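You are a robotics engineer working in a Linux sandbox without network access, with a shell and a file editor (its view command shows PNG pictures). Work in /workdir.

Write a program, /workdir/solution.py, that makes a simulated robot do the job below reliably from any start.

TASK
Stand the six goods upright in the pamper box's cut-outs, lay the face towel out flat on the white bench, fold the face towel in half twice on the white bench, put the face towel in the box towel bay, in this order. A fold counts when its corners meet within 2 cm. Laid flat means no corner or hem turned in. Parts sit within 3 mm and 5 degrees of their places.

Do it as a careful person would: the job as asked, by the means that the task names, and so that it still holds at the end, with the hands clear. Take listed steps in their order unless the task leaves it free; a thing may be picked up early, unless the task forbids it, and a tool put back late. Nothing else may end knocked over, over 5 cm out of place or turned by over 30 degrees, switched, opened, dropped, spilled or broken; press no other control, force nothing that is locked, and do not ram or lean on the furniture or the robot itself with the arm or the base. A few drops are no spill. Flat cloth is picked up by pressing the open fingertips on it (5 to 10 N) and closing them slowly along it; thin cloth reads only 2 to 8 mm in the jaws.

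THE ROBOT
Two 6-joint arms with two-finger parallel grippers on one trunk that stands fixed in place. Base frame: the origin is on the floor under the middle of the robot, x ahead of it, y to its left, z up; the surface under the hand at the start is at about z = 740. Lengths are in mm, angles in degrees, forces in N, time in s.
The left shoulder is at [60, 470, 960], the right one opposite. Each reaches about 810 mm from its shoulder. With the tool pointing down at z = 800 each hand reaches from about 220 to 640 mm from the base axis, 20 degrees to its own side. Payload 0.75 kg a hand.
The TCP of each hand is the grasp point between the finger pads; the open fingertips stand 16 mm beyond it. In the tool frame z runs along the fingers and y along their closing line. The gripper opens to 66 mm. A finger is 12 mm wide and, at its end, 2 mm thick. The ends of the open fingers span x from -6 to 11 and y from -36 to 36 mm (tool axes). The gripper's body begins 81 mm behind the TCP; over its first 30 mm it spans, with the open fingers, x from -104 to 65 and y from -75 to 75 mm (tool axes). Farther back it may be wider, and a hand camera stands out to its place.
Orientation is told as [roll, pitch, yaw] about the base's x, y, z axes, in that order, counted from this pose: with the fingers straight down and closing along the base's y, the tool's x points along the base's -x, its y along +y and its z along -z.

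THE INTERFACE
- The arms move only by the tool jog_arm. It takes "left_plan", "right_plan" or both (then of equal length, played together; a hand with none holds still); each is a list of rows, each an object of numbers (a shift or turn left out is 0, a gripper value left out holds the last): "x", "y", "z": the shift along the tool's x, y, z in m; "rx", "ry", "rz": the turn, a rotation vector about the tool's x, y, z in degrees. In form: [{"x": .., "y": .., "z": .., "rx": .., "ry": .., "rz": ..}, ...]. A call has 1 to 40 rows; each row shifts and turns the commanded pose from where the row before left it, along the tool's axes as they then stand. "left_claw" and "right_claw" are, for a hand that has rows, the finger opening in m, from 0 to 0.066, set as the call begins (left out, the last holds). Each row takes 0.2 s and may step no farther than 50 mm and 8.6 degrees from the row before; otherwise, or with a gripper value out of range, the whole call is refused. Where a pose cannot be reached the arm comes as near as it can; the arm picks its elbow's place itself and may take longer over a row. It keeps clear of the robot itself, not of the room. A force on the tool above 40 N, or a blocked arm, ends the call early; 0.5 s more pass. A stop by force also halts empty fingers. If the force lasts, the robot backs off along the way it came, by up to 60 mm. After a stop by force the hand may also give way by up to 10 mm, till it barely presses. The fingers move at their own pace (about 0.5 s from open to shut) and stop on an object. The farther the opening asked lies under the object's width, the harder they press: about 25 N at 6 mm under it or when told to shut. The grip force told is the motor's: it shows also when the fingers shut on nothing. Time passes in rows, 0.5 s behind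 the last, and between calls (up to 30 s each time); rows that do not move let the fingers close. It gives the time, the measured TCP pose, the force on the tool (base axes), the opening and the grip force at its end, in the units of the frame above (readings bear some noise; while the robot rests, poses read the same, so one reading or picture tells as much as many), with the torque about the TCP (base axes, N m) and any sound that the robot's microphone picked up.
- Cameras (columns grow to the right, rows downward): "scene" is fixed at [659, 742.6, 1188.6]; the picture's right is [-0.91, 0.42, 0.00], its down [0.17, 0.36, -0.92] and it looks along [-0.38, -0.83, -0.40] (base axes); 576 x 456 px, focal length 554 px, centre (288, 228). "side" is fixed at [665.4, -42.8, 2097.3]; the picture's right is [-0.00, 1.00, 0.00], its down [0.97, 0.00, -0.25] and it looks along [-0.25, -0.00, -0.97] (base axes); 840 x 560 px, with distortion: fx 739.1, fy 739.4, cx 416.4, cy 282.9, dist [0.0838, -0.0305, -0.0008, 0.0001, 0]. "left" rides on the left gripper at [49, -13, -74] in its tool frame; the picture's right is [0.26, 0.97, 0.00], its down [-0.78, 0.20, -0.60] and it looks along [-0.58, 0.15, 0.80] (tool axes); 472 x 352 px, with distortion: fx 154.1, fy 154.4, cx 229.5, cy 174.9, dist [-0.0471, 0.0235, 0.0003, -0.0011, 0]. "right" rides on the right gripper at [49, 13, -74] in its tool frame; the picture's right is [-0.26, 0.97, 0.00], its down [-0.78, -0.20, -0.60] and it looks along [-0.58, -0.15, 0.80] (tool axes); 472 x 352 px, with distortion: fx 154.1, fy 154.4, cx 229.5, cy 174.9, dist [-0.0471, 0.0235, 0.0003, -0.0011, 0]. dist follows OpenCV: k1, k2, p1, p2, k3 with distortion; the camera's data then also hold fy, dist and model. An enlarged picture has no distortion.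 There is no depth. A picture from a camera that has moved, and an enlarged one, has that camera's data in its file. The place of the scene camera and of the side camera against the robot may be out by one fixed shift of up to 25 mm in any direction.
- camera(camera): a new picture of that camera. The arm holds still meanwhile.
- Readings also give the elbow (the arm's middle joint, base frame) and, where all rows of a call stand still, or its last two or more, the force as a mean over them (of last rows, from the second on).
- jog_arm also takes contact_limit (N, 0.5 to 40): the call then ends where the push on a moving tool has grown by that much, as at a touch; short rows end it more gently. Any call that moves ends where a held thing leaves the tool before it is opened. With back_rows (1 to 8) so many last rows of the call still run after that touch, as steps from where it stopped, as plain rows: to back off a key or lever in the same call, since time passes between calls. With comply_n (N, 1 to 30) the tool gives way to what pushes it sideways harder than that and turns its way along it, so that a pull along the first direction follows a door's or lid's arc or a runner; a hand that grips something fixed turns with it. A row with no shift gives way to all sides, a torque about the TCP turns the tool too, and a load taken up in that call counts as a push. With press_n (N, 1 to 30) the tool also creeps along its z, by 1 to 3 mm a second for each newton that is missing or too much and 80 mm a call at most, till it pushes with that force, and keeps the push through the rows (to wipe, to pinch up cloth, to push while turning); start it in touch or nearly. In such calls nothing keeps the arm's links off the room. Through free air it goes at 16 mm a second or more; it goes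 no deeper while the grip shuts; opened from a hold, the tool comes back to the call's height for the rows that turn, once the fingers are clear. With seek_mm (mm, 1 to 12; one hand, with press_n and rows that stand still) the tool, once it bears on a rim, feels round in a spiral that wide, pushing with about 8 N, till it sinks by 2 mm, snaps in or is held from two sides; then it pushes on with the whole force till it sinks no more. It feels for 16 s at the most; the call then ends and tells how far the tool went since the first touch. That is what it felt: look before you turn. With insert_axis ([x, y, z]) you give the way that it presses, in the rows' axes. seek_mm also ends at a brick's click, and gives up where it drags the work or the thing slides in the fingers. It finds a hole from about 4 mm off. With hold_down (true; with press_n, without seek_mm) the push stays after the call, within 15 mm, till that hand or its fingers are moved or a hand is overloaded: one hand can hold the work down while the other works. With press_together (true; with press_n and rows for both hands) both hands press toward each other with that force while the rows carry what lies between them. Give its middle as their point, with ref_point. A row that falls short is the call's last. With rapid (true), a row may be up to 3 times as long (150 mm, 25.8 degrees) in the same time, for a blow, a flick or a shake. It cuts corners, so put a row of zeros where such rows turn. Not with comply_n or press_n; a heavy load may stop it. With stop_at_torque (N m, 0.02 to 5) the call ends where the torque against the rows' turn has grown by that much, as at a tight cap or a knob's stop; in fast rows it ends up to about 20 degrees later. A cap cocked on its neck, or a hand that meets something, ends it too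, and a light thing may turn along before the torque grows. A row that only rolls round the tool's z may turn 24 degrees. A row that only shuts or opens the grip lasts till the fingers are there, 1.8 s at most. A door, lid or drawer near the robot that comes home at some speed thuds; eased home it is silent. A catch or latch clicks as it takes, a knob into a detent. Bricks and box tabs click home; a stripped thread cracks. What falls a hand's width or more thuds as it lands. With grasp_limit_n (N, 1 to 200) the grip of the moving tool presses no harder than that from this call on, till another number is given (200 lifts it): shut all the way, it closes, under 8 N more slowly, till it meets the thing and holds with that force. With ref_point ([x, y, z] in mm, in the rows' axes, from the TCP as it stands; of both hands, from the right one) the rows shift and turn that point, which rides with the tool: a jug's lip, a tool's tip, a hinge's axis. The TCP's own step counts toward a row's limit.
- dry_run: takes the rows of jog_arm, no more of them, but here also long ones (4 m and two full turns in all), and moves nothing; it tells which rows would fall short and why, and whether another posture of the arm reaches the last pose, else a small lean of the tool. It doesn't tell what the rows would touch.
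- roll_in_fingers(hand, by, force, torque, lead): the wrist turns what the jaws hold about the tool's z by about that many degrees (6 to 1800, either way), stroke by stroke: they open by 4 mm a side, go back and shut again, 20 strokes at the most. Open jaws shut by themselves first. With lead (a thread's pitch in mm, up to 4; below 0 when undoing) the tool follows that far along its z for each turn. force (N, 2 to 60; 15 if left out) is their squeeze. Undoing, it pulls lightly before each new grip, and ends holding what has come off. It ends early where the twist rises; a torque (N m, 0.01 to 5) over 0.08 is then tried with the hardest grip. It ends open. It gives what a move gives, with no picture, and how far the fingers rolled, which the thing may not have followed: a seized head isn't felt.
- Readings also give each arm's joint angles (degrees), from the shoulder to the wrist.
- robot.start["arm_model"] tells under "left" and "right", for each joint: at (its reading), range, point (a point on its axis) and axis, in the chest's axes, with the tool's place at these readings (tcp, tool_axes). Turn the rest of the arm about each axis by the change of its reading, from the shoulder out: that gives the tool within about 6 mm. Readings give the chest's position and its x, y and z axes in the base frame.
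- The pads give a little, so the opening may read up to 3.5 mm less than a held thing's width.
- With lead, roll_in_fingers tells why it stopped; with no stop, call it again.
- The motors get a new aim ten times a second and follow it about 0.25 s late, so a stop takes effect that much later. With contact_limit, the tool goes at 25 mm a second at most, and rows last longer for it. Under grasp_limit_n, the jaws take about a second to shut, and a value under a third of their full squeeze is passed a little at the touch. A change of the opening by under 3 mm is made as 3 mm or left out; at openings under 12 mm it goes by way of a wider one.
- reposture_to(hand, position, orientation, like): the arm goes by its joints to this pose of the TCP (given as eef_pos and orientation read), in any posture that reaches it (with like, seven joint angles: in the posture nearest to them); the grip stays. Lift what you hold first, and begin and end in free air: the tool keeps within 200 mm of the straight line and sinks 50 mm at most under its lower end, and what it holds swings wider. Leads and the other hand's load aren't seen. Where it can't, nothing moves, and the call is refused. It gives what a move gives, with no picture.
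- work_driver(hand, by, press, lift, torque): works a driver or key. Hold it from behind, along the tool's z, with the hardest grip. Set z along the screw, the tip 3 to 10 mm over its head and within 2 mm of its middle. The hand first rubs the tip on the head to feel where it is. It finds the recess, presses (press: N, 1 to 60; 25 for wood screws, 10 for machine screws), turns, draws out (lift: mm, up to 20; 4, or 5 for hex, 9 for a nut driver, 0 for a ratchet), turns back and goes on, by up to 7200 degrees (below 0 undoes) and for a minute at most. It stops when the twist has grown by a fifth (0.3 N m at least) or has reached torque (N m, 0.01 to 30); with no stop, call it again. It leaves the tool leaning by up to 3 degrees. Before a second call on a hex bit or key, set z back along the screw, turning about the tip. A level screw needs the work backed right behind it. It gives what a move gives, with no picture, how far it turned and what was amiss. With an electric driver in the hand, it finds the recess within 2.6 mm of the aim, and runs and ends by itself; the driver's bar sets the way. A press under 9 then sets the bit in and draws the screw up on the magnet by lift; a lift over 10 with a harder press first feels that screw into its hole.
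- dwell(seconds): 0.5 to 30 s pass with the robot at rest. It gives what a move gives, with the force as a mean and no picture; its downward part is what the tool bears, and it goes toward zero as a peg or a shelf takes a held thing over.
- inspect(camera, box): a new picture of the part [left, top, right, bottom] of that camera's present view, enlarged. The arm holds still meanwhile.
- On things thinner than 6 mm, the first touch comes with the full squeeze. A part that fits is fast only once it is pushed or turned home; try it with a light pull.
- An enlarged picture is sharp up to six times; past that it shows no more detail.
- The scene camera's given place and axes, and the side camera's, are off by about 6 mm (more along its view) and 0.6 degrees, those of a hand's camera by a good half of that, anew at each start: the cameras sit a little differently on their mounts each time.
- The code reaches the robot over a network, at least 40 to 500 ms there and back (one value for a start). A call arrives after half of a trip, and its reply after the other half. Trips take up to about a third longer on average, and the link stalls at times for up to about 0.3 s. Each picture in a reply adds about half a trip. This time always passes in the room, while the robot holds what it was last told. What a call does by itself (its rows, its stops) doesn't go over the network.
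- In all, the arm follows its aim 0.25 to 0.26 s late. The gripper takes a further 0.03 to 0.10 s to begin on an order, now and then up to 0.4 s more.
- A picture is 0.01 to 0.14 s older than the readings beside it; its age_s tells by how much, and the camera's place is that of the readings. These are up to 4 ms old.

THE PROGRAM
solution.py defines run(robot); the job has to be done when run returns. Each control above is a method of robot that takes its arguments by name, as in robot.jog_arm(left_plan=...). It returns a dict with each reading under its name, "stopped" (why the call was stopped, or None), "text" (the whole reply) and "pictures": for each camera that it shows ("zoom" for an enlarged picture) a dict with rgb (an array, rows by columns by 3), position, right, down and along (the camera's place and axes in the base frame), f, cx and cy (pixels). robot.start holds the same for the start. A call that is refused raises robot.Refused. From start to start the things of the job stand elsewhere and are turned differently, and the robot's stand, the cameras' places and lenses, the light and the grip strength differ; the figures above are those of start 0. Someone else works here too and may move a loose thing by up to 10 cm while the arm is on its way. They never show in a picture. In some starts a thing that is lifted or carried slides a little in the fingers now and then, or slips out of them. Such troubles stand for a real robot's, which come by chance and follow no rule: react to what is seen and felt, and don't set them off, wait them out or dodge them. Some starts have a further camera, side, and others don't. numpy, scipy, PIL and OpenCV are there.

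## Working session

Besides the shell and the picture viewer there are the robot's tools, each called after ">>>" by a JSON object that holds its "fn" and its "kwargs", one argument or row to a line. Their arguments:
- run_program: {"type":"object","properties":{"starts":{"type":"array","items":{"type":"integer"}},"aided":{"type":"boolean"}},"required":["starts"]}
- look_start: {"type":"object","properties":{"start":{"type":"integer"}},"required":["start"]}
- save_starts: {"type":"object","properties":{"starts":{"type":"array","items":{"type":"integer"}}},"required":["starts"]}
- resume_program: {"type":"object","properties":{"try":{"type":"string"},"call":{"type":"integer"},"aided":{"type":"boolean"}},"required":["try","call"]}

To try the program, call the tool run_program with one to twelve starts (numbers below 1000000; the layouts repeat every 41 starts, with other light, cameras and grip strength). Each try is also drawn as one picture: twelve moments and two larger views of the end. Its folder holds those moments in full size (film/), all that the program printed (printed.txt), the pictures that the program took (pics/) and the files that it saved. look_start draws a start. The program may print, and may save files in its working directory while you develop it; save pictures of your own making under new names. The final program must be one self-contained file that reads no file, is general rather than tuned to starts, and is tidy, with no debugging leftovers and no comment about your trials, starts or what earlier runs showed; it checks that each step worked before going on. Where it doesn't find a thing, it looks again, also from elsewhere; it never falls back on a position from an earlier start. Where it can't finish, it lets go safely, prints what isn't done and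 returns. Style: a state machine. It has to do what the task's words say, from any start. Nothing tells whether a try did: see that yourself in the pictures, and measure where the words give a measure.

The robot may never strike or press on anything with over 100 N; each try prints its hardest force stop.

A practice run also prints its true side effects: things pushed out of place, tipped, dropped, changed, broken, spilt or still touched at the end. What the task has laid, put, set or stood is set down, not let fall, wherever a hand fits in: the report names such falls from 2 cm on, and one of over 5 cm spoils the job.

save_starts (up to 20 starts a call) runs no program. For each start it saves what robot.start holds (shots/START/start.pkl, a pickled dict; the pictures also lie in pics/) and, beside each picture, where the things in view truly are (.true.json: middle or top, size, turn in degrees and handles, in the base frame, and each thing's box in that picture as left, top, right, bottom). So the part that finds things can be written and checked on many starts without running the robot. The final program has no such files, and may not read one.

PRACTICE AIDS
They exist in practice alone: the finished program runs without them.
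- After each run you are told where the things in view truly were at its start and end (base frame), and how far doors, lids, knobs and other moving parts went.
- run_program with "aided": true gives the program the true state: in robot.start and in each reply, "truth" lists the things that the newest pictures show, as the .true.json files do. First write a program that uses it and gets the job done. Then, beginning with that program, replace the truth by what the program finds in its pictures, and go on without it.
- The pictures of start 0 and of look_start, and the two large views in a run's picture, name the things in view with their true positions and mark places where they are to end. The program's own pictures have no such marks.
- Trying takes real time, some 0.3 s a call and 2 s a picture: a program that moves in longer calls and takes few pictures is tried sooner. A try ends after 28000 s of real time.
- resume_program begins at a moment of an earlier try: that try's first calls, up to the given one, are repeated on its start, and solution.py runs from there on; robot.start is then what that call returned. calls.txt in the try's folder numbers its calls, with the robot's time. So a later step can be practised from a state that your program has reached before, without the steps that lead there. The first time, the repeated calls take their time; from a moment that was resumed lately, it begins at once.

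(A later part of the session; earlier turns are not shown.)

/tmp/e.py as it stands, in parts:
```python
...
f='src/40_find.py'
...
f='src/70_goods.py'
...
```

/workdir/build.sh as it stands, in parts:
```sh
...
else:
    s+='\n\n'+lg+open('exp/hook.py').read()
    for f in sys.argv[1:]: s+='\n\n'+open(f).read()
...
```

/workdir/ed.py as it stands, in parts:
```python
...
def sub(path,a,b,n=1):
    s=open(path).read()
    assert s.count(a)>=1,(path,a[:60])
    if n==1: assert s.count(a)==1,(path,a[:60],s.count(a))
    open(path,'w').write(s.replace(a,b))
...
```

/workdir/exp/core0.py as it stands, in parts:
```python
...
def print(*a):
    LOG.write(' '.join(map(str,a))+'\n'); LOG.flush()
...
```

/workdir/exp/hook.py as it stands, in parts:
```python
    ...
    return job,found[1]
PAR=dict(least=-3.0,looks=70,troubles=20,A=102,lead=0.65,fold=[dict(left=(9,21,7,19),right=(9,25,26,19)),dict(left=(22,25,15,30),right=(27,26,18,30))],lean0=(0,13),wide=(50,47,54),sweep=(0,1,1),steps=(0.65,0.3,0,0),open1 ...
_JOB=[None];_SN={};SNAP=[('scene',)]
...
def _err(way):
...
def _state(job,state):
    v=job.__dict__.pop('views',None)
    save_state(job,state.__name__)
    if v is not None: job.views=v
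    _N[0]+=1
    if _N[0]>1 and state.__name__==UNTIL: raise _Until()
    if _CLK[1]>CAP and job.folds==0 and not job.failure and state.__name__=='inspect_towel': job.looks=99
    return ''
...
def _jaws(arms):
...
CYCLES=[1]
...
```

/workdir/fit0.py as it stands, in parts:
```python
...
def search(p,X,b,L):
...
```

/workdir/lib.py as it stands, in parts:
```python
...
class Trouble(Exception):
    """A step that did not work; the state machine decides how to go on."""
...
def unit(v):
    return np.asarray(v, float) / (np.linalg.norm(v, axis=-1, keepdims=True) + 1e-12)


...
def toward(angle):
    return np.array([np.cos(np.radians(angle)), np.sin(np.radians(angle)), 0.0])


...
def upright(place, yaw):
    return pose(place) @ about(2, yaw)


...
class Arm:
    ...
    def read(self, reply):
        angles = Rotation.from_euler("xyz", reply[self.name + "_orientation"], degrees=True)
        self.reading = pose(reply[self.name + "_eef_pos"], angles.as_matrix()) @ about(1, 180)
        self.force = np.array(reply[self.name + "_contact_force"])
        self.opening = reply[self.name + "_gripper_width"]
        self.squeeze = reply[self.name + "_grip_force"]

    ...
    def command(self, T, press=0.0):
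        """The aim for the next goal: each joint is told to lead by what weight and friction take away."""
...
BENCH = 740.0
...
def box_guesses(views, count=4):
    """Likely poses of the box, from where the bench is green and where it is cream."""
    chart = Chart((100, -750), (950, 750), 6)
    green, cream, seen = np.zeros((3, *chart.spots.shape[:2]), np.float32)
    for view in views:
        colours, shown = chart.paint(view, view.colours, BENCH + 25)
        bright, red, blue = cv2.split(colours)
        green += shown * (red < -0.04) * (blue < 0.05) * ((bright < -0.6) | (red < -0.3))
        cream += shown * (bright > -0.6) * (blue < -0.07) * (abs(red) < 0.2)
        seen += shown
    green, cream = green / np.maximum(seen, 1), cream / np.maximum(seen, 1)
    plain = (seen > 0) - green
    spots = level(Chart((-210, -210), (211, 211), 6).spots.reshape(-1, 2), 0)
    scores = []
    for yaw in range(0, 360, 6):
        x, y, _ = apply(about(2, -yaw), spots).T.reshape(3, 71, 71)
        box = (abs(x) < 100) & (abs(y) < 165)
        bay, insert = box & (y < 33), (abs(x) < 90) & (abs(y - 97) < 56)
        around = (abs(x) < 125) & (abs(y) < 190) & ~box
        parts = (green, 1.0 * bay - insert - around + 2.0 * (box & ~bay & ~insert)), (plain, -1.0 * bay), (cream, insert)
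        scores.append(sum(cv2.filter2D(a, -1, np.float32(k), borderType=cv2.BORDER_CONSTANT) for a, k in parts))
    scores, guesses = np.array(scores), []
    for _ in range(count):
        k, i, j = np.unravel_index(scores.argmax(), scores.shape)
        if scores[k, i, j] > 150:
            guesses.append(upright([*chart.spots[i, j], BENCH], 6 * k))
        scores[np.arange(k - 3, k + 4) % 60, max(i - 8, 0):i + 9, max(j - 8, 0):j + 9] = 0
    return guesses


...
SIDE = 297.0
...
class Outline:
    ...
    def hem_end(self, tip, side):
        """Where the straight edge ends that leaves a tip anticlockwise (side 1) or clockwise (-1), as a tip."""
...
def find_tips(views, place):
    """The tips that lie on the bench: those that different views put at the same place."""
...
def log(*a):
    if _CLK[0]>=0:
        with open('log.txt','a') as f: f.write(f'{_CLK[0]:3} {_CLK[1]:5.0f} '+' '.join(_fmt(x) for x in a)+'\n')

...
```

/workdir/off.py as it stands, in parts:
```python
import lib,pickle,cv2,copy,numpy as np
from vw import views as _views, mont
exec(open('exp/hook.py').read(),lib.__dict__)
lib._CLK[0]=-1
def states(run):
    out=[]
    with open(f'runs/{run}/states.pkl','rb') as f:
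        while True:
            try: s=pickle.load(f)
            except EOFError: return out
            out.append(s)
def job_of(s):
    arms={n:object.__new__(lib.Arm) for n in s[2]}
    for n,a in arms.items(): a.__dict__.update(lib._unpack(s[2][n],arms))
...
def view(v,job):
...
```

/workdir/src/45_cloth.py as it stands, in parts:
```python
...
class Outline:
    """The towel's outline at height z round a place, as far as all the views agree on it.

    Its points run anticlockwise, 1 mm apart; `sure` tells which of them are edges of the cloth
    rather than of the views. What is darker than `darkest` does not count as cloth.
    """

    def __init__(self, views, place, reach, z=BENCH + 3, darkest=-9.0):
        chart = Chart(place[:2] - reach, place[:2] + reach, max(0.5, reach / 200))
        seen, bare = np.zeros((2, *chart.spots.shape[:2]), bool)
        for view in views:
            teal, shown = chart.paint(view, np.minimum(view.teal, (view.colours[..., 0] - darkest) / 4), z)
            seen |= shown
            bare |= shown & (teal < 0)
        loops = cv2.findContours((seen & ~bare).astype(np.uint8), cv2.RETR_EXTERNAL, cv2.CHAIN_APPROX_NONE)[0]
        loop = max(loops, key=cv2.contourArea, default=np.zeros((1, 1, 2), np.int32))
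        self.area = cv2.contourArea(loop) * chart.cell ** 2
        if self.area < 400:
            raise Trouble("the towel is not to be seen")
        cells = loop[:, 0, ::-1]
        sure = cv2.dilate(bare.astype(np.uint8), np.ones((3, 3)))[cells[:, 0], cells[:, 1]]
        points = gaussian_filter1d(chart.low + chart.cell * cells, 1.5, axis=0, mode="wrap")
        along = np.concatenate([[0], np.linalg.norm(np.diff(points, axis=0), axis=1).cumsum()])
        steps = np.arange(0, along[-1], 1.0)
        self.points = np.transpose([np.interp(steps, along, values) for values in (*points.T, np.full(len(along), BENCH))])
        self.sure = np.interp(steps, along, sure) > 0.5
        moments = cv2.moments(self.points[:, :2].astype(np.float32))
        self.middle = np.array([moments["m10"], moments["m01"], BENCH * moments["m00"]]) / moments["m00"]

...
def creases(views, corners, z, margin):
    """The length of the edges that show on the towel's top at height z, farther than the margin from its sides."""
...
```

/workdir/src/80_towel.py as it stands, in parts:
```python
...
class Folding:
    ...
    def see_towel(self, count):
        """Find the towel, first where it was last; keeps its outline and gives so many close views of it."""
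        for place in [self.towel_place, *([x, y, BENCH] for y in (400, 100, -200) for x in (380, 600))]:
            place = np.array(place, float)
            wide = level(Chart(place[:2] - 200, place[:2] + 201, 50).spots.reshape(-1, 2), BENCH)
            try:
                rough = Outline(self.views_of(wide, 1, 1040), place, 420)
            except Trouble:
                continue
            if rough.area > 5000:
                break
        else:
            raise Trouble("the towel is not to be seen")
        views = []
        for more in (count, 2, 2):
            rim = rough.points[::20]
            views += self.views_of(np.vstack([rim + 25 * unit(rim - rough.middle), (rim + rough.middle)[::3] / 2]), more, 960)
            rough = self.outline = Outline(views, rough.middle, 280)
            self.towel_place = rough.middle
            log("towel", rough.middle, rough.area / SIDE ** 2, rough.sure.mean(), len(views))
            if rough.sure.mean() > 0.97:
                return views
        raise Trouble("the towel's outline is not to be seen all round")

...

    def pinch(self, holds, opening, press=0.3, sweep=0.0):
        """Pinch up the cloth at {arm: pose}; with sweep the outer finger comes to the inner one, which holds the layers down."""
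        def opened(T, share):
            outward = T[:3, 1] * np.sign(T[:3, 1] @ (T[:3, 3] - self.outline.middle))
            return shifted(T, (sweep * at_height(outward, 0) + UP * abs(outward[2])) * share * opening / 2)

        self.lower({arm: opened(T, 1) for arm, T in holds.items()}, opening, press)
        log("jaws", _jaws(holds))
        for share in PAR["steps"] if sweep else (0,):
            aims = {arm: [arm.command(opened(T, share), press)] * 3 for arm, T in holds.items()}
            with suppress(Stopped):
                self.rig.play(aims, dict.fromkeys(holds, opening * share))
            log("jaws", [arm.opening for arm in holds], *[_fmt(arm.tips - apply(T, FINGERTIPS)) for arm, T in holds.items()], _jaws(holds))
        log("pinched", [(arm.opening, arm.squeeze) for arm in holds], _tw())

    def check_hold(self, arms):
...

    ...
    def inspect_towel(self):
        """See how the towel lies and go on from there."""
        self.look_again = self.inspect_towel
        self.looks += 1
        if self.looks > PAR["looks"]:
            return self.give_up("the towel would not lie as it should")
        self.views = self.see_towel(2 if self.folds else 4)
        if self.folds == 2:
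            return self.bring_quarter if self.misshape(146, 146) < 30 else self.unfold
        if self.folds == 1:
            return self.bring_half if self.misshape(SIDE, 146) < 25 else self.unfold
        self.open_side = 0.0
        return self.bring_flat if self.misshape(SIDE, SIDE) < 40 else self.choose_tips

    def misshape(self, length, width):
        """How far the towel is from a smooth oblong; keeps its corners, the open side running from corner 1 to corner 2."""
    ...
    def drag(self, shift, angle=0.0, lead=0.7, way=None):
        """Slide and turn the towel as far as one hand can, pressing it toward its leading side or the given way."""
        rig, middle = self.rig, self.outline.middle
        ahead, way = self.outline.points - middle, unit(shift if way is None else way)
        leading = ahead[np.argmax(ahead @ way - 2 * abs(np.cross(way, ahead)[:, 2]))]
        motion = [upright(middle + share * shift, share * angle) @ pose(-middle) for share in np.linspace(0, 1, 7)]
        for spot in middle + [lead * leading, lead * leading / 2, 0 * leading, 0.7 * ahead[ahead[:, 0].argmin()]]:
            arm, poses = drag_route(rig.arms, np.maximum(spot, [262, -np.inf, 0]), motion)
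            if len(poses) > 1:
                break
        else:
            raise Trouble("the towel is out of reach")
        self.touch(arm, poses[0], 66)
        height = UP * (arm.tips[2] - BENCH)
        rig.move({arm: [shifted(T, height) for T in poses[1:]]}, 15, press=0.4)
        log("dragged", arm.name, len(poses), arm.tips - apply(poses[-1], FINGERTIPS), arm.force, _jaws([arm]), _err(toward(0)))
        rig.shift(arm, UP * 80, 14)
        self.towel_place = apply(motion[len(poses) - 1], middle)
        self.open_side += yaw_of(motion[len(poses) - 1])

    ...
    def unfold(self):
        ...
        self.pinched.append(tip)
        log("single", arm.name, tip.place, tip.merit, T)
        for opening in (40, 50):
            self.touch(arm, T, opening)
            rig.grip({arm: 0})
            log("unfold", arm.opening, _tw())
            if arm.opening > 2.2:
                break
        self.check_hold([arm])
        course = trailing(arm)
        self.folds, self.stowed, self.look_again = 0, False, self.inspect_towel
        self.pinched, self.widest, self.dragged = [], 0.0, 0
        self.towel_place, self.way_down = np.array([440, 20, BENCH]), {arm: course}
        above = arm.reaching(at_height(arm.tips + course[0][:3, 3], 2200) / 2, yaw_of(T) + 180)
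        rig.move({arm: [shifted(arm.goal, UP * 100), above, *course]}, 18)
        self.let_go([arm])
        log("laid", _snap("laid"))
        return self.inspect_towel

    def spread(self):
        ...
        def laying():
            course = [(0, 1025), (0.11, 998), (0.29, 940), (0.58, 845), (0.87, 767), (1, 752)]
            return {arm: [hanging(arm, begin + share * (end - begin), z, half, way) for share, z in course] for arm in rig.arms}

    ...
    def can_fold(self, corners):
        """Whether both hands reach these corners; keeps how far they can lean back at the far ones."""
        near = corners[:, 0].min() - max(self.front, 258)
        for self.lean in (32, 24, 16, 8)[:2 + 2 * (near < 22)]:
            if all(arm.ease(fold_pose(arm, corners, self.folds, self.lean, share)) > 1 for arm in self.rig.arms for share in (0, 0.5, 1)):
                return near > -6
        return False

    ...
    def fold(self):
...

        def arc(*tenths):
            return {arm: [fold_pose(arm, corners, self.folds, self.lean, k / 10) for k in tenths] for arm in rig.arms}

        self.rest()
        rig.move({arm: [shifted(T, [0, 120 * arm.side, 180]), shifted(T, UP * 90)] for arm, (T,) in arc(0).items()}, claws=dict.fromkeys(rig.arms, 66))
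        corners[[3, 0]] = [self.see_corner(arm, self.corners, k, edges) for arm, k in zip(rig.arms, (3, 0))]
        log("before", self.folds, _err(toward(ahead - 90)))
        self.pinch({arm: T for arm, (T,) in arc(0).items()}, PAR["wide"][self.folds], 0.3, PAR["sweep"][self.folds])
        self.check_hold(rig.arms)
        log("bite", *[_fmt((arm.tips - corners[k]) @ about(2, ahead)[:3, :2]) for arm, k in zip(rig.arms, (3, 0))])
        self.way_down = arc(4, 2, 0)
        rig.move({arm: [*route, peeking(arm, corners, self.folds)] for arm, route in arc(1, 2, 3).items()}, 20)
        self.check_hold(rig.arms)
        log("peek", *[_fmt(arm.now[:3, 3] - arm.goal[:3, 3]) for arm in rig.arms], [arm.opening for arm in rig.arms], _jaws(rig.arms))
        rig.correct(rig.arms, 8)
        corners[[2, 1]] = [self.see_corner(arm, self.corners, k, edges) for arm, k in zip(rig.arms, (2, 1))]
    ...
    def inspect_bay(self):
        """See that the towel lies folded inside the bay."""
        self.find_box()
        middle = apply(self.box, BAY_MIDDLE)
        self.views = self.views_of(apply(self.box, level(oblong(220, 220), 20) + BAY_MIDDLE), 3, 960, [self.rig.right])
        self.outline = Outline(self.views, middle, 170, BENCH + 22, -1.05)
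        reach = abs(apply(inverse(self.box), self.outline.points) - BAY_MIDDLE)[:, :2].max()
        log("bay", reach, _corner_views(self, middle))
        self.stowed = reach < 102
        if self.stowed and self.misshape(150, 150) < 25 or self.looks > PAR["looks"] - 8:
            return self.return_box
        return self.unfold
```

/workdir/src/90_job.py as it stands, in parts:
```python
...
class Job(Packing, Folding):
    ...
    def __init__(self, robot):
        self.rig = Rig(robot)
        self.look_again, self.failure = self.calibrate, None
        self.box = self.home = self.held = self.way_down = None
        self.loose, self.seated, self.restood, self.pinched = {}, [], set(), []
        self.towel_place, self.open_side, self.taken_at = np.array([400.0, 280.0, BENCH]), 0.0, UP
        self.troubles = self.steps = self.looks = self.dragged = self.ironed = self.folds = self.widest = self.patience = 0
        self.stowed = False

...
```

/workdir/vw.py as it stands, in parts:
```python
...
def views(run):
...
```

```bash
cd /workdir && python3 - <<'P'
import glob,re,ast,numpy as np
rows=[]
for d in sorted(glob.glob('runs/092*')+glob.glob('runs/086*')+glob.glob('runs/085*')):
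    try: L=open(d+'/log.txt').read().splitlines()
    except: continue
    st='';R={};G={}
    for b in open(d+'/replies.txt').read().split('\n--'):
        m=re.search(r'right_gripper_width: (\S+)',b);g=re.search(r'right_grip_force: (\S+)',b)
        if m: k=int(b.lstrip('-').split()[0]);R[k]=float(m[1]);G[k]=float(g[1])
    c=None
    for l in L:
        w=l.split()
        if w[2]=='==': st=w[3]
        if st in('stow','inspect_bay'):
            if w[2]=='pinched': c=int(w[0])
            if w[2]=='verdict' and c: rows.append((G[c+1],R[c+1],G[c],'ok' if w[4]=='SPREAD' and float(w[5])<40 else 'LOST',d[5:8]+d[14:]));c=None
print(*sorted(rows),sep='; ')
P
grep -h "variant\|stowed" runs/086*/log.txt | grep -A1 variant | grep -v "^--" | awk '/variant/{v=$0;next}{print substr(v,11,30), substr($0,index($0,"SPREAD"),110)}' | sort
```

```text
(12.6, 7.3, 15.4, 'LOST', '09251'); (13.7, 7.1, 16.8, 'LOST', '08624'); (16.7, 7.0, 17.7, 'LOST', '09251'); (16.7, 7.2, 20.0, 'LOST', '08517'); (17.9, 7.9, 19.5, 'ok', '09248'); (17.9, 8.8, 20.4, 'ok', '08531'); (18.0, 7.2, 20.9, 'LOST', '08529'); (18.7, 8.4, 19.0, 'ok', '0863'); (18.9, 7.8, 20.1, 'ok', '08534'); (19.4, 8.4, 20.2, 'ok', '0861'); (19.5, 7.4, 21.5, 'LOST', '08513'); (20.3, 8.1, 20.8, 'ok', '09244'); (20.3, 8.8, 21.9, 'ok', '0862'); (20.6, 8.2, 21.9, 'ok', '08518'); (20.8, 6.6, 21.4, 'LOST', '09248'); (21.5, 8.5, 22.2, 'ok', '0862'); (22.6, 7.1, 25.3, 'LOST', '09243'); (22.7, 8.2, 24.4, 'ok', '09242'); (23.8, 8.4, 25.2, 'ok', '08635'); (24.5, 8.4, 25.2, 'ok', '08535'); (25.1, 7.5, 27.8, 'ok', '09250'); (25.2, 7.8, 26.9, 'ok', '0865'); (25.4, 6.5, 25.8, 'LOST', '09241'); (25.6, 7.8, 26.5, 'ok', '09242'); (26.0, 7.3, 27.8, 'ok', '09249'); (27.8, 7.8, 28.6, 'ok', '09243'); (28.2, 8.0, 29.1, 'ok', '09246'); (28.9, 8.0, 31.2, 'ok',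 '08635'); (29.4, 7.6, 31.0, 'ok', '09249'); (29.5, 7.4, 33.2, 'ok', '08613'); (29.7, 7.4, 30.5, 'ok', '09245'); (31.0, 7.8, 32.8, 'ok', '09241'); (31.3, 8.0, 33.1, 'ok', '08530'); (31.7, 7.8, 32.2, 'ok', '09246'); (32.0, 7.8, 33.0, 'ok', '0864'); (32.3, 8.4, 33.1, 'ok', '08637'); (32.4, 7.8, 33.1, 'ok', '08637'); (32.8, 8.7, 32.9, 'ok', '0866')
variant 0 {'A': 108} SPREAD 14.0 3:[0.0 0.0] 2:[-6.0 11.0] 1:[0.0 13.0] 0:[0.0 -1.0] z [ 7. 15. 19. 31.]
variant 0 {'A': 108} SPREAD 16.1 1:[0.0 0.0] 2:[-4.0 -12.0] 3:[-8.0 -14.0] 0:[-9.0 0.0] z [ 7. 12. 19. 28.]
variant 0 {'A': 108} SPREAD 16.6 3:[0.0 0.0] 0:[1.0 -12.0] 1:[-9.0 -14.0] 2:[-9.0 -2.0] z [ 7. 14. 17. 32.]
variant 0 {'A': 108} SPREAD 18.4 3:[0.0 0.0] 0:[-2.0 -3.0] 1:[-3.0 -15.0] 2:[-10.0 2.0] z [ 7. 13. 22. 31.]
variant 1 {'A': 86} SPREAD 13.2 3:[0.0 0.0] 0:[-1.0 -7.0] 1:[-8.0 -10.0] 2:[-6.0 3.0] z [ 7. 18. 26. 33.]
variant 1 {'A': 86} SPREAD 17.5 3:[0.0 0.0] 0:[15.0 -1.0] 1:[12.0 -10.0] 2:[0.0 -10.0] z [ 8. 15. 26. 30.]
variant 1 {'A': 86} SPREAD 19.8 3:[0.0 0.0] 0:[12.0 0.0] 1:[15.0 -13.0] 2:[4.0 -14.0] z [ 7. 11. 14. 30.]
variant 2 {'in3': 46, 'wide':  632  1284 stowed | T [[385 -464 748] [391 -283 785] [387 -457 761] [386 -473 753]] open 0.31 top 795.0 ERR(rig
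variant 2 {'in3': 46, 'wide':  SPREAD 13.0 3:[0.0 0.0] 0:[8.0 3.0] 1:[9.0 -8.0] 2:[-2.0 -1.0] z [ 7. 15. 21. 33.]
variant 2 {'in3': 46, 'wide':  SPREAD 13.2 3:[0.0 0.0] 0:[4.0 -12.0] 1:[-2.0 -13.0] 2:[-2.0 -1.0] z [ 7. 14. 20. 30.]
variant 2 {'in3': 46, 'wide':  SPREAD 18.4 0:[0.0 0.0] 1:[8.0 0.0] 2:[11.0 -4.0] 3:[-7.0 0.0] z [ 7. 13. 18. 32.]
variant 3 {'A': 68} SPREAD 16.5 3:[0.0 0.0] 0:[-2.0 13.0] 1:[4.0 16.0] 2:[7.0 3.0] z [19. 28. 33. 40.]
variant 3 {'A': 68} SPREAD 17.7 3:[0.0 0.0] 0:[6.0 -13.0] 1:[5.0 -17.0] 2:[3.0 -6.0] z [ 7.  8. 19. 26.]
```

```bash
cd /workdir && cat > f2.py <<'P'
import glob,re,ast,sys,numpy as np
np.set_printoptions(linewidth=200,suppress=True,precision=1)
def corners(l):
    m=re.search(r'T (\[\[.*\]\])',l);return np.array(ast.literal_eval(m[1].replace(' ',',')),float)
rows=[]
for d in sorted(sum([glob.glob(f'runs/{a}*') for a in sys.argv[1:]],[])):
    L=open(d+'/log.txt').read().splitlines();st='';C=None;var=''
    for l in L:
        w=l.split()
        if w[2]=='==': st=w[3]
        if w[2]=='variant': var=w[3]
        if w[2]=='shape' and '| T' in l: C=corners(l)
        if w[2]=='fold1': F=corners(l);e1=l[l.find('ERR')+16:]
        if w[2]=='before' and w[3]=='1': B=C
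        if w[2]=='pinched': jaw=re.findall(r'\[(-?[\d.]+) (\S+)\]',l[:l.index('|')]) if '|' in l else ''
        if w[2]=='fold2' and 'SPREAD' in l:
            A=corners(l);near=np.argsort(B[:,0]);n=near[:2][np.argsort(B[near[:2],2])];f=near[2:][np.argsort(B[near[2:],2])]
            a=B[f[0]]-B[n[0]];a[2]=0;a/=np.linalg.norm(a);M=np.array([a,np.cross([0,0,1],a)]).T
            r=np.r_[(B[n[1]]-B[n[0]])@M,(B[f[1]]-B[f[0]])@M,(A[f[1]]-A[f[0]])@M,(A[n[1]]-A[f[0]])@M,(A[n[0]]-A[f[0]])@M,np.linalg.norm((A[:,None]-A)[...,:2],axis=2).max()]
            rows.append(r);print(d[5:8],d[14:],var,e1,'near',r[:2].round(),'far',r[2:4].round(),'-> 2nd',r[4:6].round(),'3rd',r[6:8].round(),'top',r[8:10].round(),r[10].round(1),'lean',w[3],jaw[-1])
R=np.array(rows);R=R[R[:,10]<30];print('mean',R.mean(0));print('sd',R.std(0))
X=np.c_[R[:,:4]-R[:,:4].mean(0),np.ones(len(R))]
for name,y in (('3rd-top x',R[:,6]-R[:,8]),('3rd-top y',R[:,7]-R[:,9]),('top x',R[:,8]),('top y',R[:,9]),('spread',R[:,10])):
    c=np.linalg.lstsq(X,y,rcond=None)[0];print(name,np.round(c*10)/10,'res',(y-X@c).std().round(1))
P
python3 - 086 092 < f2.py
```

```text
086 1 2 [1.91 11.02] [-9.01 0.93] near [9. 1.] far [1. 8.] -> 2nd [1. 4.] 3rd [ 5. -4.] top [-8.  8.] 17.7 lean 16 ('4.6', '28.3]')
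086 13 1 [-1.16 9.98] [-4.06 3.94] near [8. 4.] far [4. 5.] -> 2nd [4. 4.] 3rd [13. -0.] top [-4.  6.] 18.0 lean 16 ('6.5', '9.4]')
086 2 3 [-1.86 11.03] [-4.95 4.07] near [9. 3.] far [4. 5.] -> 2nd [3. 4.] 3rd [7. 2.] top [-7.  9.] 15.7 lean 16 ('4.5', '21.8]')
086 2 0 [4.67 15.11] [-5.09 3.89] near [14. -5.] far [4. 6.] -> 2nd [4. 5.] 3rd [4. 1.] top [-9. 15.] 19.1 lean 24 ('6.2', '3.0]')
086 24 2 [4.4 14.2] [-2.29 6.91] near [13. -4.] far [7. 2.] -> 2nd [6. 2.] 3rd [15.  6.] top [-2.  9.] 17.3 lean 16 ('4.4', '23.5]')
086 3 0 [-2.9 3.1] [-2.07 -1.93] near [2. 5.] far [-2.  1.] -> 2nd [-2.  2.] 3rd [10. -2.] top [-10.   7.] 22.1 lean 16 ('4.3', '26.0]')
086 35 1 [-5.57 13.19] [-7.9 3.26] near [11.  6.] far [4. 8.] -> 2nd [4. 7.] 3rd [ 6. -1.] top [-6.  4.] 13.0 lean 16 ('6.8', '7.0]')
086 35 2 [-9.36 11.73] [-8.03 0.76] near [7. 9.] far [1. 8.] -> 2nd [2. 8.] 3rd [11.  4.] top [-10.   8.] 21.1 lean 16 ('4.9', '30.6]')
086 37 3 [-7.52 16.23] [-5.82 6.18] near [13.  9.] far [6. 7.] -> 2nd [6. 7.] 3rd [12.  9.] top [ 0. 13.] 14.9 lean 16 ('5.7', '6.8]')
086 37 0 [0.18 12.04] [-0.2 2.99] near [10.  3.] far [ 3. -0.] -> 2nd [ 3. -0.] 3rd [ 9. -2.] top [-7.  5.] 17.7 lean 8 ('4.3', '32.6]')
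086 4 0 [-0.32 11.04] [-3.81 3.24] near [10.  2.] far [4. 4.] -> 2nd [4. 3.] 3rd [ 7. -4.] top [-9.  5.] 18.4 lean 16 ('5.7', '6.4]')
086 5 2 [-4.0 10.0] [-7.0 3.0] near [10.  5.] far [4. 7.] -> 2nd [3. 6.] 3rd [7. 0.] top [-11.   7.] 18.7 lean 8 ('4.2', '33.3]')
086 6 1 [-3.23 9.93] [-5.07 2.89] near [8. 3.] far [3. 6.] -> 2nd [4. 6.] 3rd [ 6. -1.] top [-7.  8.] 15.8 lean 16 ('6.2', '4.2]')
092 41  [4.25 12.92] [-4.98 1.1] near [10. -4.] far [3. 6.] -> 2nd [3. 6.] 3rd [2. 3.] top [-17.  17.] 24.0 lean 16 ('3.0', '33.4]')
092 41  [-3.43 12.18] [-7.85 3.38] near [ 6. -1.] far [3. 8.] -> 2nd [7. 1.] 3rd [22.  3.] top [12.  6.] 22.4 lean 16 ('6.3', '10.2]')
092 42  [0.41 12.99] [-6.93 2.22] near [11.  1.] far [3. 6.] -> 2nd [3. 4.] 3rd [ 8. -6.] top [-7.  1.] 16.6 lean 16 ('4.4', '33.7]')
092 42  [1.69 6.1] [-3.31 5.84] near [ 6. -2.] far [5. 3.] -> 2nd [5. 3.] 3rd [ 7. -2.] top [-9.  8.] 18.9 lean 16 ('6.0', '5.4]')
092 43  [3.33 10.9] [-3.85 5.12] near [11. -1.] far [5. 3.] -> 2nd [5. 1.] 3rd [ 5. -5.] top [-10.   3.] 17.0 lean 16 ('6.5', '4.2]')
092 43  [3.84 13.05] [-0.05 4.0] near [13. -5.] far [4. 1.] -> 2nd [ 5. -0.] 3rd [ 9. -5.] top [-4.  7.] 17.7 lean 16 ('5.9', '6.0]')
092 44  [5.67 14.14] [-1.21 8.97] near [14. -5.] far [9. 2.] -> 2nd [9. 2.] 3rd [ 6. -4.] top [-4. 13.] 19.7 lean 16 ('4.1', '20.8]')
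092 45  [-0.41 15.99] [-7.18 6.82] near [15.  1.] far [7. 7.] -> 2nd [10.  3.] 3rd [16. -4.] top [-2. 10.] 23.0 lean 8 ('6.8', '10.4]')
092 46  [1.79 11.04] [-7.08 3.86] near [10. -0.] far [3. 7.] -> 2nd [7. 2.] 3rd [5. 1.] top [-8.  7.] 15.8 lean 16 ('6.0', '6.2]')
092 46  [7.62 14.21] [-1.13 4.97] near [12. -8.] far [6. 3.] -> 2nd [6. 3.] 3rd [ 3. -2.] top [-25.  20.] 35.8 lean 16 ('4.0', '32.2]')
092 48  [-2.58 10.12] [-6.95 1.29] near [7. 5.] far [1. 6.] -> 2nd [1. 4.] 3rd [10.  2.] top [-4.  9.] 15.7 lean 16 ('6.9', '5.2]')
092 48  [2.33 12.15] [3.55 8.21] near [12. -2.] far [ 7. -3.] -> 2nd [ 7. -4.] 3rd [17. -5.] top [ 6. 10.] 18.6 lean 16 ('4.6', '16.5]')
092 49  [-0.93 11.01] [-6.98 3.04] near [10.  2.] far [4. 7.] -> 2nd [5. 7.] 3rd [ 7. -1.] top [-7.  9.] 17.2 lean 16 ('6.3', '7.1]')
092 49  [6.79 13.11] [-4.1 5.93] near [12. -7.] far [5. 5.] -> 2nd [10.  1.] 3rd [12.  3.] top [ 1. 19.] 20.1 lean 16 ('6.1', '8.7]')
092 50  [2.69 12.07] [-1.1 3.97] near [11. -4.] far [4. 2.] -> 2nd [6. 2.] 3rd [ 8. -1.] top [-7. 15.] 21.3 lean 8 ('5.2', '4.2]')
092 51  [0.99 10.0] [-7.0 2.99] near [ 9. -0.] far [3. 5.] -> 2nd [4. 1.] 3rd [11. -3.] top [-5.  7.] 18.9 lean 16 ('6.2', '6.4]')
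092 51  [-0.26 11.0] [-0.07 3.0] near [9. 2.] far [ 2. -0.] -> 2nd [2. 1.] 3rd [ 18. -10.] top [ 4. -7.] 20.6 lean 8 ('4.4', '21.7]')
mean [10.   0.6  3.9  4.4  4.6  3.   9.5 -1.  -5.1  8.2 18.5]
sd [2.7 4.1 2.1 2.9 2.6 2.6 4.6 4.  5.7 4.9 2.5]
3rd-top x [ 0.   0.1 -0.5 -0.1 14.5] res 2.5
3rd-top y [-0.4  0.6  0.2  0.  -9.2] res 3.2
top x [-0.5  0.1  1.3 -0.3 -5.1] res 5.3
top y [ 0.  -0.5  0.4  0.6  8.2] res 4.2
spread [-0.2 -0.3 -0.3  0.  18.5] res 2.2
```

```bash
cd /workdir && cat > pf.py <<'P'
import glob,re,ast,sys,numpy as np
for d in sorted(sum([glob.glob(f'runs/{a}*') for a in sys.argv[1:]],[])):
    L=open(d+'/log.txt').read().splitlines();R={}
    for b in open(d+'/replies.txt').read().split('\n--'):
        try: R[int(b.lstrip('-').split()[0])]={s:(np.array(ast.literal_eval(re.search(s+r'_contact_force: (\[.*?\])',b)[1])),float(re.search(s+r'_gripper_width: (\S+)',b)[1]),float(re.search(s+r'_grip_force: (\S+)',b)[1])) for s in('left','right')}
        except Exception: pass
    go=0
    for l in L:
        w=l.split()
        if w[2]=='before': go=w[3]=='1'
        if go and w[2]=='down':
            c=int(w[0]);go=0
            print(d[5:8],d[14:],*[s[0]+': '+' '.join(f"{np.linalg.norm(R[c+k][s][0]):.0f}({R[c+k][s][1]:.0f})" for k in range(5))+f' g{R[c+4][s][2]:.0f}' for s in('left','right')],'STOP' if any('STOPPED' in x and c<=int(x.split()[0])<=c+4 for x in L) else '')
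P
python3 - 086 092 < pf.py; grep -A22 "^--409" runs/092_start41/replies.txt | cut -c1-200 | head -24
```

```text
086 1 l: 17(47) 9(31) 9(14) 11(3) 11(3) g29 r: 21(48) 13(29) 9(12) 11(5) 11(5) g28 
086 13 l: 8(47) 30(32) 12(14) 14(5) 14(5) g6 r: 12(47) 12(30) 7(13) 14(6) 13(6) g9 
086 2 l: 13(47) 30(33) 8(32) 10(4) 9(4) g22 r: 15(48) 19(32) 10(12) 9(4) 10(4) g22 STOP
086 2 l: 9(47) 26(32) 12(14) 15(6) 13(6) g4 r: 13(48) 29(32) 13(14) 14(6) 14(6) g3 
086 24 l: 16(48) 31(33) 3(14) 9(6) 10(6) g6 r: 13(47) 20(31) 2(15) 6(4) 6(4) g24 STOP
086 3 l: 14(48) 33(33) 2(14) 9(6) 9(6) g4 r: 14(47) 27(32) 3(12) 8(4) 8(4) g26 STOP
086 35 l: 12(47) 24(31) 11(14) 12(5) 12(5) g5 r: 9(47) 11(30) 11(14) 12(7) 11(7) g7 
086 35 l: 11(47) 18(31) 12(14) 12(4) 13(4) g31 r: 13(48) 11(30) 12(14) 11(5) 11(5) g31 
086 37 l: 21(48) 16(31) 11(14) 12(6) 11(6) g6 r: 16(48) 9(30) 10(14) 12(6) 12(6) g7 
086 37 l: 16(48) 16(31) 11(14) 12(6) 12(6) g5 r: 26(48) 18(29) 11(14) 11(4) 11(4) g33 
086 4 l: 13(47) 20(31) 10(14) 13(6) 12(6) g5 r: 6(47) 9(31) 11(14) 14(6) 14(6) g6 
086 5 l: 9(47) 11(31) 9(14) 12(6) 12(6) g4 r: 11(47) 9(30) 10(14) 11(4) 12(4) g33 
086 6 l: 22(47) 5(31) 4(14) 9(2) 9(2) g33 r: 15(47) 5(31) 3(14) 10(6) 10(6) g4 STOP
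092 41 l: 18(48) 4(31) 8(14) 10(5) 8(5) g6 r: 20(47) 2(34) 8(14) 9(3) 9(3) g33 STOP
092 41 l: 23(48) 5(31) 8(14) 10(0) 9(0) g26 r: 17(47) 4(31) 4(14) 10(5) 9(5) g7 STOP
092 41 l: 14(47) 28(32) 13(13) 13(6) 13(6) g8 r: 16(47) 16(31) 12(12) 12(6) 12(6) g10 
092 42 l: 9(47) 17(31) 10(14) 12(5) 10(5) g6 r: 14(47) 10(30) 8(12) 13(4) 13(4) g34 
092 42 l: 11(47) 4(32) 7(14) 9(4) 9(4) g33 r: 11(47) 5(30) 10(14) 9(6) 9(6) g5 STOP
092 43 l: 14(47) 23(31) 11(14) 13(5) 13(5) g4 r: 14(47) 27(32) 13(15) 14(6) 14(6) g4 
092 43 l: 12(47) 22(31) 10(14) 14(6) 14(6) g6 r: 17(47) 14(31) 11(14) 13(6) 12(6) g6 
092 44 l: 14(48) 20(32) 12(14) 15(6) 15(6) g4 r: 15(47) 22(31) 11(14) 12(4) 12(4) g21 
092 45 l: 8(47) 8(31) 10(14) 10(4) 9(4) g33 r: 8(47) 7(28) 11(14) 13(7) 13(7) g10 
092 46 l: 13(47) 39(33) 8(27) 9(4) 9(4) g32 r: 14(47) 8(30) 5(11) 9(6) 8(6) g6 STOP
092 46 l: 10(47) 34(32) 11(14) 13(5) 12(5) g20 r: 6(47) 10(30) 10(14) 11(4) 11(4) g32 
092 48 l: 13(47) 12(31) 9(14) 12(4) 11(4) g25 r: 16(47) 18(31) 12(14) 14(7) 14(7) g5 
092 48 l: 14(48) 16(31) 11(14) 12(6) 13(6) g5 r: 9(47) 11(30) 11(14) 13(5) 13(5) g16 
092 49 l: 9(47) 9(31) 6(12) 12(4) 12(4) g9 r: 12(47) 10(30) 10(14) 13(6) 13(6) g7 
092 49 l: 12(47) 19(31) 12(14) 12(4) 12(4) g33 r: 16(47) 11(29) 11(14) 12(6) 11(6) g9 
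092 50 l: 9(47) 9(30) 9(14) 10(5) 10(5) g5 r: 21(48) 6(31) 8(14) 10(5) 9(5) g4 STOP
092 50 l: 22(47) 10(30) 7(14) 10(5) 9(5) g9 r: 17(48) 4(31) 9(14) 10(3) 10(3) g33 STOP
092 51 l: 16(48) 20(32) 10(14) 12(6) 12(6) g4 r: 13(47) 16(31) 12(14) 12(6) 12(6) g6 
092 51 l: 14(48) 15(31) 11(13) 11(4) 11(4) g22 r: 11(47) 10(29) 9(13) 12(4) 11(4) g22 
--409 clock: 812.1
left_eef_pos: [282.2, 83.4, 761.2]
left_orientation: [-12.0, 15.6, 57.8]
left_contact_force: [1.8, -3.5, -0.9]
left_wrist_torque: [0.14, 0.14, -0.11]
left_gripper_width: 30.6
left_grip_force: 0.1
left_joint angles: [56.1, 30.5, 0.0, 112.2, 25.2, 21.7, 93.2]
left_elbow: [173.8, 300.9, 1187.9]
right_eef_pos: [284.9, -59.2, 761.5]
right_orientation: [11.2, 15.8, -54.2]
right_contact_force: [-1.5, -0.3, -0.3]
right_wrist_torque: [0.11, -0.27, -0.07]
right_gripper_width: 34.2
right_grip_force: 0.1
right_joint angles: [56.9, 33.5, 0.0, 105.7, 24.0, 26.3, 92.4]
right_elbow: [178.1, -289.9, 1177.0]
left joints allow a turn about the tool's z of: [270.0, -80.0]
right joints allow a turn about the tool's z of: [80.0, -270.0]
chest position: [0.1, -0.1, 960.0]
chest axes: [[1.0, 0.0, 0.0], [0.0, 1.0, 0.0], [0.0, 0.0, 1.0]]
stops so far: 1, the hardest at 40 N
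stopped in row 2 (right hand): the force on the tool passed its limit at 40 N (the readings are from after the stop); the commanded pose is now the measured one
```

```bash
cd /workdir && python3 - <<'P'
from ed import *
f='src/45_cloth.py'
sub(f,'''    """The towel's outline at height z round a place, as far as all the views agree on it.

    Its points run anticlockwise, 1 mm apart; `sure` tells which of them are edges of the cloth
    rather than of the views. What is darker than `darkest` does not count as cloth.
    """

    def __init__(self, views, place, reach, z=BENCH + 3, darkest=-9.0):''','''    """The towel's outline at height z round a place, as far as all but a `doubting` share of the views agree on it.

    Its points run anticlockwise, 1 mm apart; `sure` tells which of them are edges of the cloth
    rather than of the views. What is darker than `darkest` does not count as cloth.
    """

    def __init__(self, views, place, reach, z=BENCH + 3, darkest=-9.0, doubting=0.0):''')
sub(f,'''        seen, bare = np.zeros((2, *chart.spots.shape[:2]), bool)''','''        seen, doubts = np.zeros((2, *chart.spots.shape[:2]))''')
sub(f,'''            seen |= shown
            bare |= shown & (teal < 0)
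        loops = cv2.findContours((seen & ~bare).astype''','''            seen += shown
            doubts += shown & (teal < 0)
        bare = doubts > doubting * seen
        loops = cv2.findContours(((seen > 0) & ~bare).astype''')
P
./build.sh; cat > flatm.py <<'P'
import off,lib,glob,pickle,re,sys,numpy as np
from vw import views
np.set_printoptions(linewidth=200,suppress=True)
E={0:[],.4:[],.5:[]}
for d in sorted(sum([glob.glob(f'runs/{a}*') for a in sys.argv[1:]],[])):
    r=d[5:];S=off.states(r);V=views(r);L=open(d+'/log.txt').read().splitlines()
    for k,s in enumerate(S):
        if s[1] not in('bring_flat','choose_tips') or S[k-1][1]!='inspect_towel': continue
        j=off.job_of(s);t=[l for l in L if l.split()[2]=='towel' and int(l.split()[0])<=s[0]][-1];n=int(t.split()[-1])
        vs=[v for v in V if v['call']<=s[0]][-n:];T=vs[-1]['towel']
        if T['lies_open']<0.86: continue
        W=[off.view(v,j) for v in vs];out=''
        for db in E:
            o=lib.Outline(W,j.outline.middle,280,doubting=db)
            try: c=o.corners()
            except Exception: out+=' | -';continue
            C=np.array(T['own_corners']);C=C[[np.linalg.norm(C[:,:2]-p[:2],axis=1).argmin() for p in c]]
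            ts=np.linalg.norm((C-np.roll(C,-1,0))[:,:2],axis=1);sd=np.linalg.norm(c-np.roll(c,-1,0),axis=1)
            gaps=np.linalg.norm(o.points-c[:,None],axis=2).min(1)
            if T['lies_open']>.97: E[db]+=list(sd-ts)
            out+=f' | {sd.min():.0f} g{gaps.max():.0f} {o.area/297**2:.2f}'
        if s[1]=='choose_tips' or r[-2:] in('45','47','46'): print(r[9:],s[0],s[1][:6],T['lies_open'],T['top_z'],f'{ts.min():.0f}',out,'cr',round(lib.creases(W,c,746,12)))
print({k:(np.mean(v).round(1),np.std(v).round(1)) for k,v in E.items()})
P
python3 - 092 < flatm.py
```

```text
41 559 choose 0.87 759.0 295  | - | - | - cr 266
41 594 choose 0.94 770.0 238  | 277 g38 0.89 | 285 g35 0.93 | 282 g27 0.94 cr 21
41 618 choose 0.95 759.0 221  | 280 g42 0.92 | 286 g46 0.94 | 288 g46 0.96 cr 57
41 647 choose 0.97 752.0 285  | 276 g21 0.92 | 280 g21 0.95 | 284 g23 0.96 cr 0
44 524 choose 0.89 755.0 225  | 257 g4 0.87 | 259 g3 0.89 | 262 g7 0.90 cr 0
44 570 choose 0.88 759.0 216  | 256 g19 0.85 | 259 g20 0.87 | 259 g20 0.88 cr 0
44 601 choose 0.9 755.0 228  | 257 g6 0.87 | 260 g6 0.89 | 262 g8 0.90 cr 0
44 728 choose 0.87 755.0 229  | 253 g5 0.84 | 256 g5 0.85 | 253 g9 0.86 cr 0
45 330 bring_ 0.95 762.0 279  | 267 g4 0.89 | 275 g4 0.92 | 286 g6 0.95 cr 18
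45 357 bring_ 0.98 760.0 282  | 276 g6 0.92 | 286 g5 0.95 | 289 g5 0.98 cr 16
45 382 choose 0.97 761.0 277  | 274 g15 0.92 | 282 g14 0.95 | 282 g14 0.97 cr 4
45 406 bring_ 0.95 761.0 274  | 271 g9 0.89 | 279 g8 0.94 | 281 g9 0.96 cr 7
45 434 choose 0.97 762.0 253  | 281 g24 0.93 | 282 g22 0.95 | 282 g22 0.96 cr 11
45 457 choose 0.93 772.0 220  | 245 g10 0.88 | 248 g10 0.90 | 250 g10 0.91 cr 236
45 484 bring_ 0.97 758.0 283  | 268 g6 0.91 | 278 g8 0.94 | 281 g10 0.96 cr 0
45 508 bring_ 1.0 749.0 292  | 279 g3 0.94 | 284 g5 0.97 | 292 g4 1.00 cr 0
45 533 bring_ 1.0 748.0 289  | 283 g5 0.95 | 285 g6 0.97 | 291 g5 1.00 cr 0
45 557 bring_ 1.0 749.0 292  | 282 g3 0.95 | 288 g4 0.98 | 293 g6 1.00 cr 0
45 758 bring_ 0.99 748.0 289  | 285 g4 0.96 | 289 g5 0.98 | 292 g3 0.99 cr 0
46 381 bring_ 0.98 749.0 287  | 282 g7 0.95 | 284 g7 0.96 | 286 g8 0.97 cr 0
46 406 bring_ 0.99 747.0 292  | 287 g5 0.96 | 289 g6 0.99 | 289 g7 1.00 cr 0
46 659 bring_ 0.96 750.0 283  | 280 g5 0.94 | 284 g6 0.96 | 287 g7 0.97 cr 0
46 684 bring_ 0.99 750.0 292  | 288 g7 0.97 | 292 g5 0.99 | 294 g4 1.00 cr 0
47 289 bring_ 0.98 752.0 286  | 280 g2 0.92 | 286 g7 0.95 | 287 g9 0.97 cr 0
47 315 bring_ 1.0 749.0 290  | 281 g6 0.94 | 287 g6 0.97 | 288 g6 0.99 cr 0
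47 340 bring_ 1.0 749.0 289  | 277 g6 0.93 | 289 g10 0.99 | 293 g9 1.00 cr 0
47 364 bring_ 1.0 748.0 293  | 286 g5 0.95 | 290 g6 0.98 | 297 g4 1.00 cr 0
47 557 bring_ 0.98 748.0 289  | 277 g3 0.93 | 283 g6 0.96 | 288 g7 0.98 cr 0
47 582 bring_ 0.98 748.0 286  | 275 g6 0.92 | 288 g12 0.98 | 291 g10 0.99 cr 0
47 607 bring_ 1.0 748.0 286  | 272 g6 0.93 | 281 g7 0.97 | 283 g3 0.99 cr 0
47 631 bring_ 0.99 748.0 288  | 277 g6 0.92 | 286 g14 0.97 | 287 g10 0.99 cr 0
47 658 bring_ 0.97 748.0 285  | 278 g4 0.93 | 280 g7 0.95 | 282 g6 0.97 cr 0
47 684 bring_ 1.0 747.0 291  | 284 g9 0.94 | 288 g10 0.97 | 289 g10 0.98 cr 0
47 710 bring_ 1.0 747.0 293  | 285 g3 0.94 | 293 g10 0.99 | 295 g10 1.00 cr 0
47 734 bring_ 1.0 747.0 293  | 287 g4 0.95 | 290 g6 0.98 | 291 g6 0.99 cr 0
47 762 bring_ 0.97 759.0 285  | 275 g5 0.91 | 277 g7 0.94 | 279 g10 0.96 cr 0
47 788 bring_ 0.96 759.0 288  | 271 g4 0.93 | 280 g5 0.96 | 281 g9 0.98 cr 2
51 561 choose 0.99 747.0 290  | 289 g20 0.98 | 289 g22 0.99 | 292 g22 0.99 cr 0
{0: (np.float64(-3.4), np.float64(4.3)), 0.4: (np.float64(-0.2), np.float64(3.0)), 0.5: (np.float64(1.3), np.float64(3.3))}
```

```bash
cd /workdir && cat > hemtest.py <<'P'
import off,lib,glob,pickle,re,sys,numpy as np
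from vw import views
R={0:[],.4:[]}
for d in sorted(sum([glob.glob(f'runs/{a}*') for a in sys.argv[1:]],[])):
    r=d[5:];S=off.states(r);V=views(r);L=open(d+'/log.txt').read().splitlines()
    for k,s in enumerate(S):
        if s[1]!='choose_tips' or S[k-1][1]!='inspect_towel': continue
        j=off.job_of(s);t=[l for l in L if l.split()[2]=='towel' and int(l.split()[0])<=s[0]][-1];n=int(t.split()[-1])
        vs=[v for v in V if v['call']<=s[0]][-n:];C=np.array(vs[-1]['towel']['own_corners'])
        W=[off.view(v,j) for v in vs]
        try: tips=lib.find_tips(W,j.outline.middle)
        except Exception: continue
        for db in R:
            o=lib.Outline(W,j.outline.middle,280,doubting=db)
            for tip in tips:
                if tip.merit>.25:
                    for side in(1,-1):
                        e=o.hem_end(tip,side)
                        if e.merit==1: R[db].append(np.linalg.norm(C[:,:2]-e.place[:2],axis=1).min())
            R[db].append(-o.sure.mean())
for db,v in R.items():
    v=np.array(v);s=-v[v<0];v=v[v>=0];print(db,len(v),(v<8).sum(),(v<16).sum(),(v>30).sum(),'sure',(s<.97).sum(),len(s))
P
time python3 - 092 < hemtest.py
```

```text
0 124 79 102 16 sure 0 90
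0.4 121 84 101 16 sure 0 90
real	0m58.038s
user	1m52.259s
sys	0m2.528s
```

```bash
cd /workdir && python3 - <<'P'
from ed import *
f='src/80_towel.py'
sub(f,'rough = self.outline = Outline(views, rough.middle, 280)','rough = self.outline = Outline(views, rough.middle, 280, doubting=0.0 if self.folds else 0.4)')
sub(f,'self.misshape(SIDE, SIDE) < 40','self.misshape(SIDE, SIDE) < 30')
sub(f,'for self.lean in (32, 24, 16, 8)[:2 + 2 * (near < 22)]:','for self.lean in (32, 24, 16, 8, 0) if near < 22 else (32, 24):')
sub(f,'''        motion = [upright(middle + share * shift, share * angle)''','''        shift = shift + 4 * unit(shift)
        motion = [upright(middle + share * shift, share * angle)''')
sub(f,'course = [(0, 1025), (0.11, 998), (0.29, 940), (0.58, 845), (0.87, 767), (1, 752)]','course = [(0, 1050), (0.12, 1028), (0.25, 985), (0.4, 920), (0.62, 838), (0.87, 767), (1, 752)]')
sub(f,'def pinch(self, holds, opening, press=0.3, sweep=0.0):','def pinch(self, holds, opening, press=0.3, sweep=0.0, relief=0.0):')
sub(f,'[arm.command(opened(T, share), press)] * 3','[arm.command(opened(T, share), press - relief * (share > 0.5))] * 3')
sub(f,'PAR["wide"][self.folds], 0.3, PAR["sweep"][self.folds])','PAR["wide"][self.folds], 0.3, PAR["sweep"][self.folds], PAR["relief"])')
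sub(f,'''        self.check_hold([arm])
        log("jaws", _jaws([arm]))
        log("route"''','''        log("lifted", arm.opening, arm.squeeze, _err(toward(0)))
        self.slipped = arm.opening + arm.squeeze / 20 < 8.5 and self.looks < PAR["looks"] - 25
        if self.slipped:
            raise Trouble("the fingers do not hold all four layers")
        log("route"''')
sub(f,'return self.bring_quarter if self.misshape(146, 146) < 30 else self.unfold','return self.unfold if self.slipped or self.misshape(146, 146) > 30 else self.bring_quarter')
sub(f,'self.folds, self.stowed, self.look_again = 0, False, self.inspect_towel','self.folds, self.stowed, self.slipped, self.look_again = 0, False, False, self.inspect_towel')
sub(f,'self.looks > PAR["looks"] - 8','self.looks > PAR["looks"] - 25')
sub('src/90_job.py','self.stowed = False','self.stowed = self.slipped = False')
h='exp/hook.py'
sub(h,'left=(9,21,7,19),right=(9,25,26,19)','left=(9,20,2,19),right=(9,31,24,19)')
sub(h,'A=102','A=108,relief=0.3');sub(h,'wide=(50,47,54)','wide=(50,47,66)');sub(h,'in3=46','in3=58');sub(h,'end3=68','end3=60');sub(h,'looks=70','looks=100')
sub(h,'job.looks=99','job.looks=999')
P
cat > exp/p.py <<'P'
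CYCLES[0]=2
VARIANTS=[dict(relief=0.4),dict(relief=0.2)]
P
./build.sh exp/p.py
```

```text
(no output)
```

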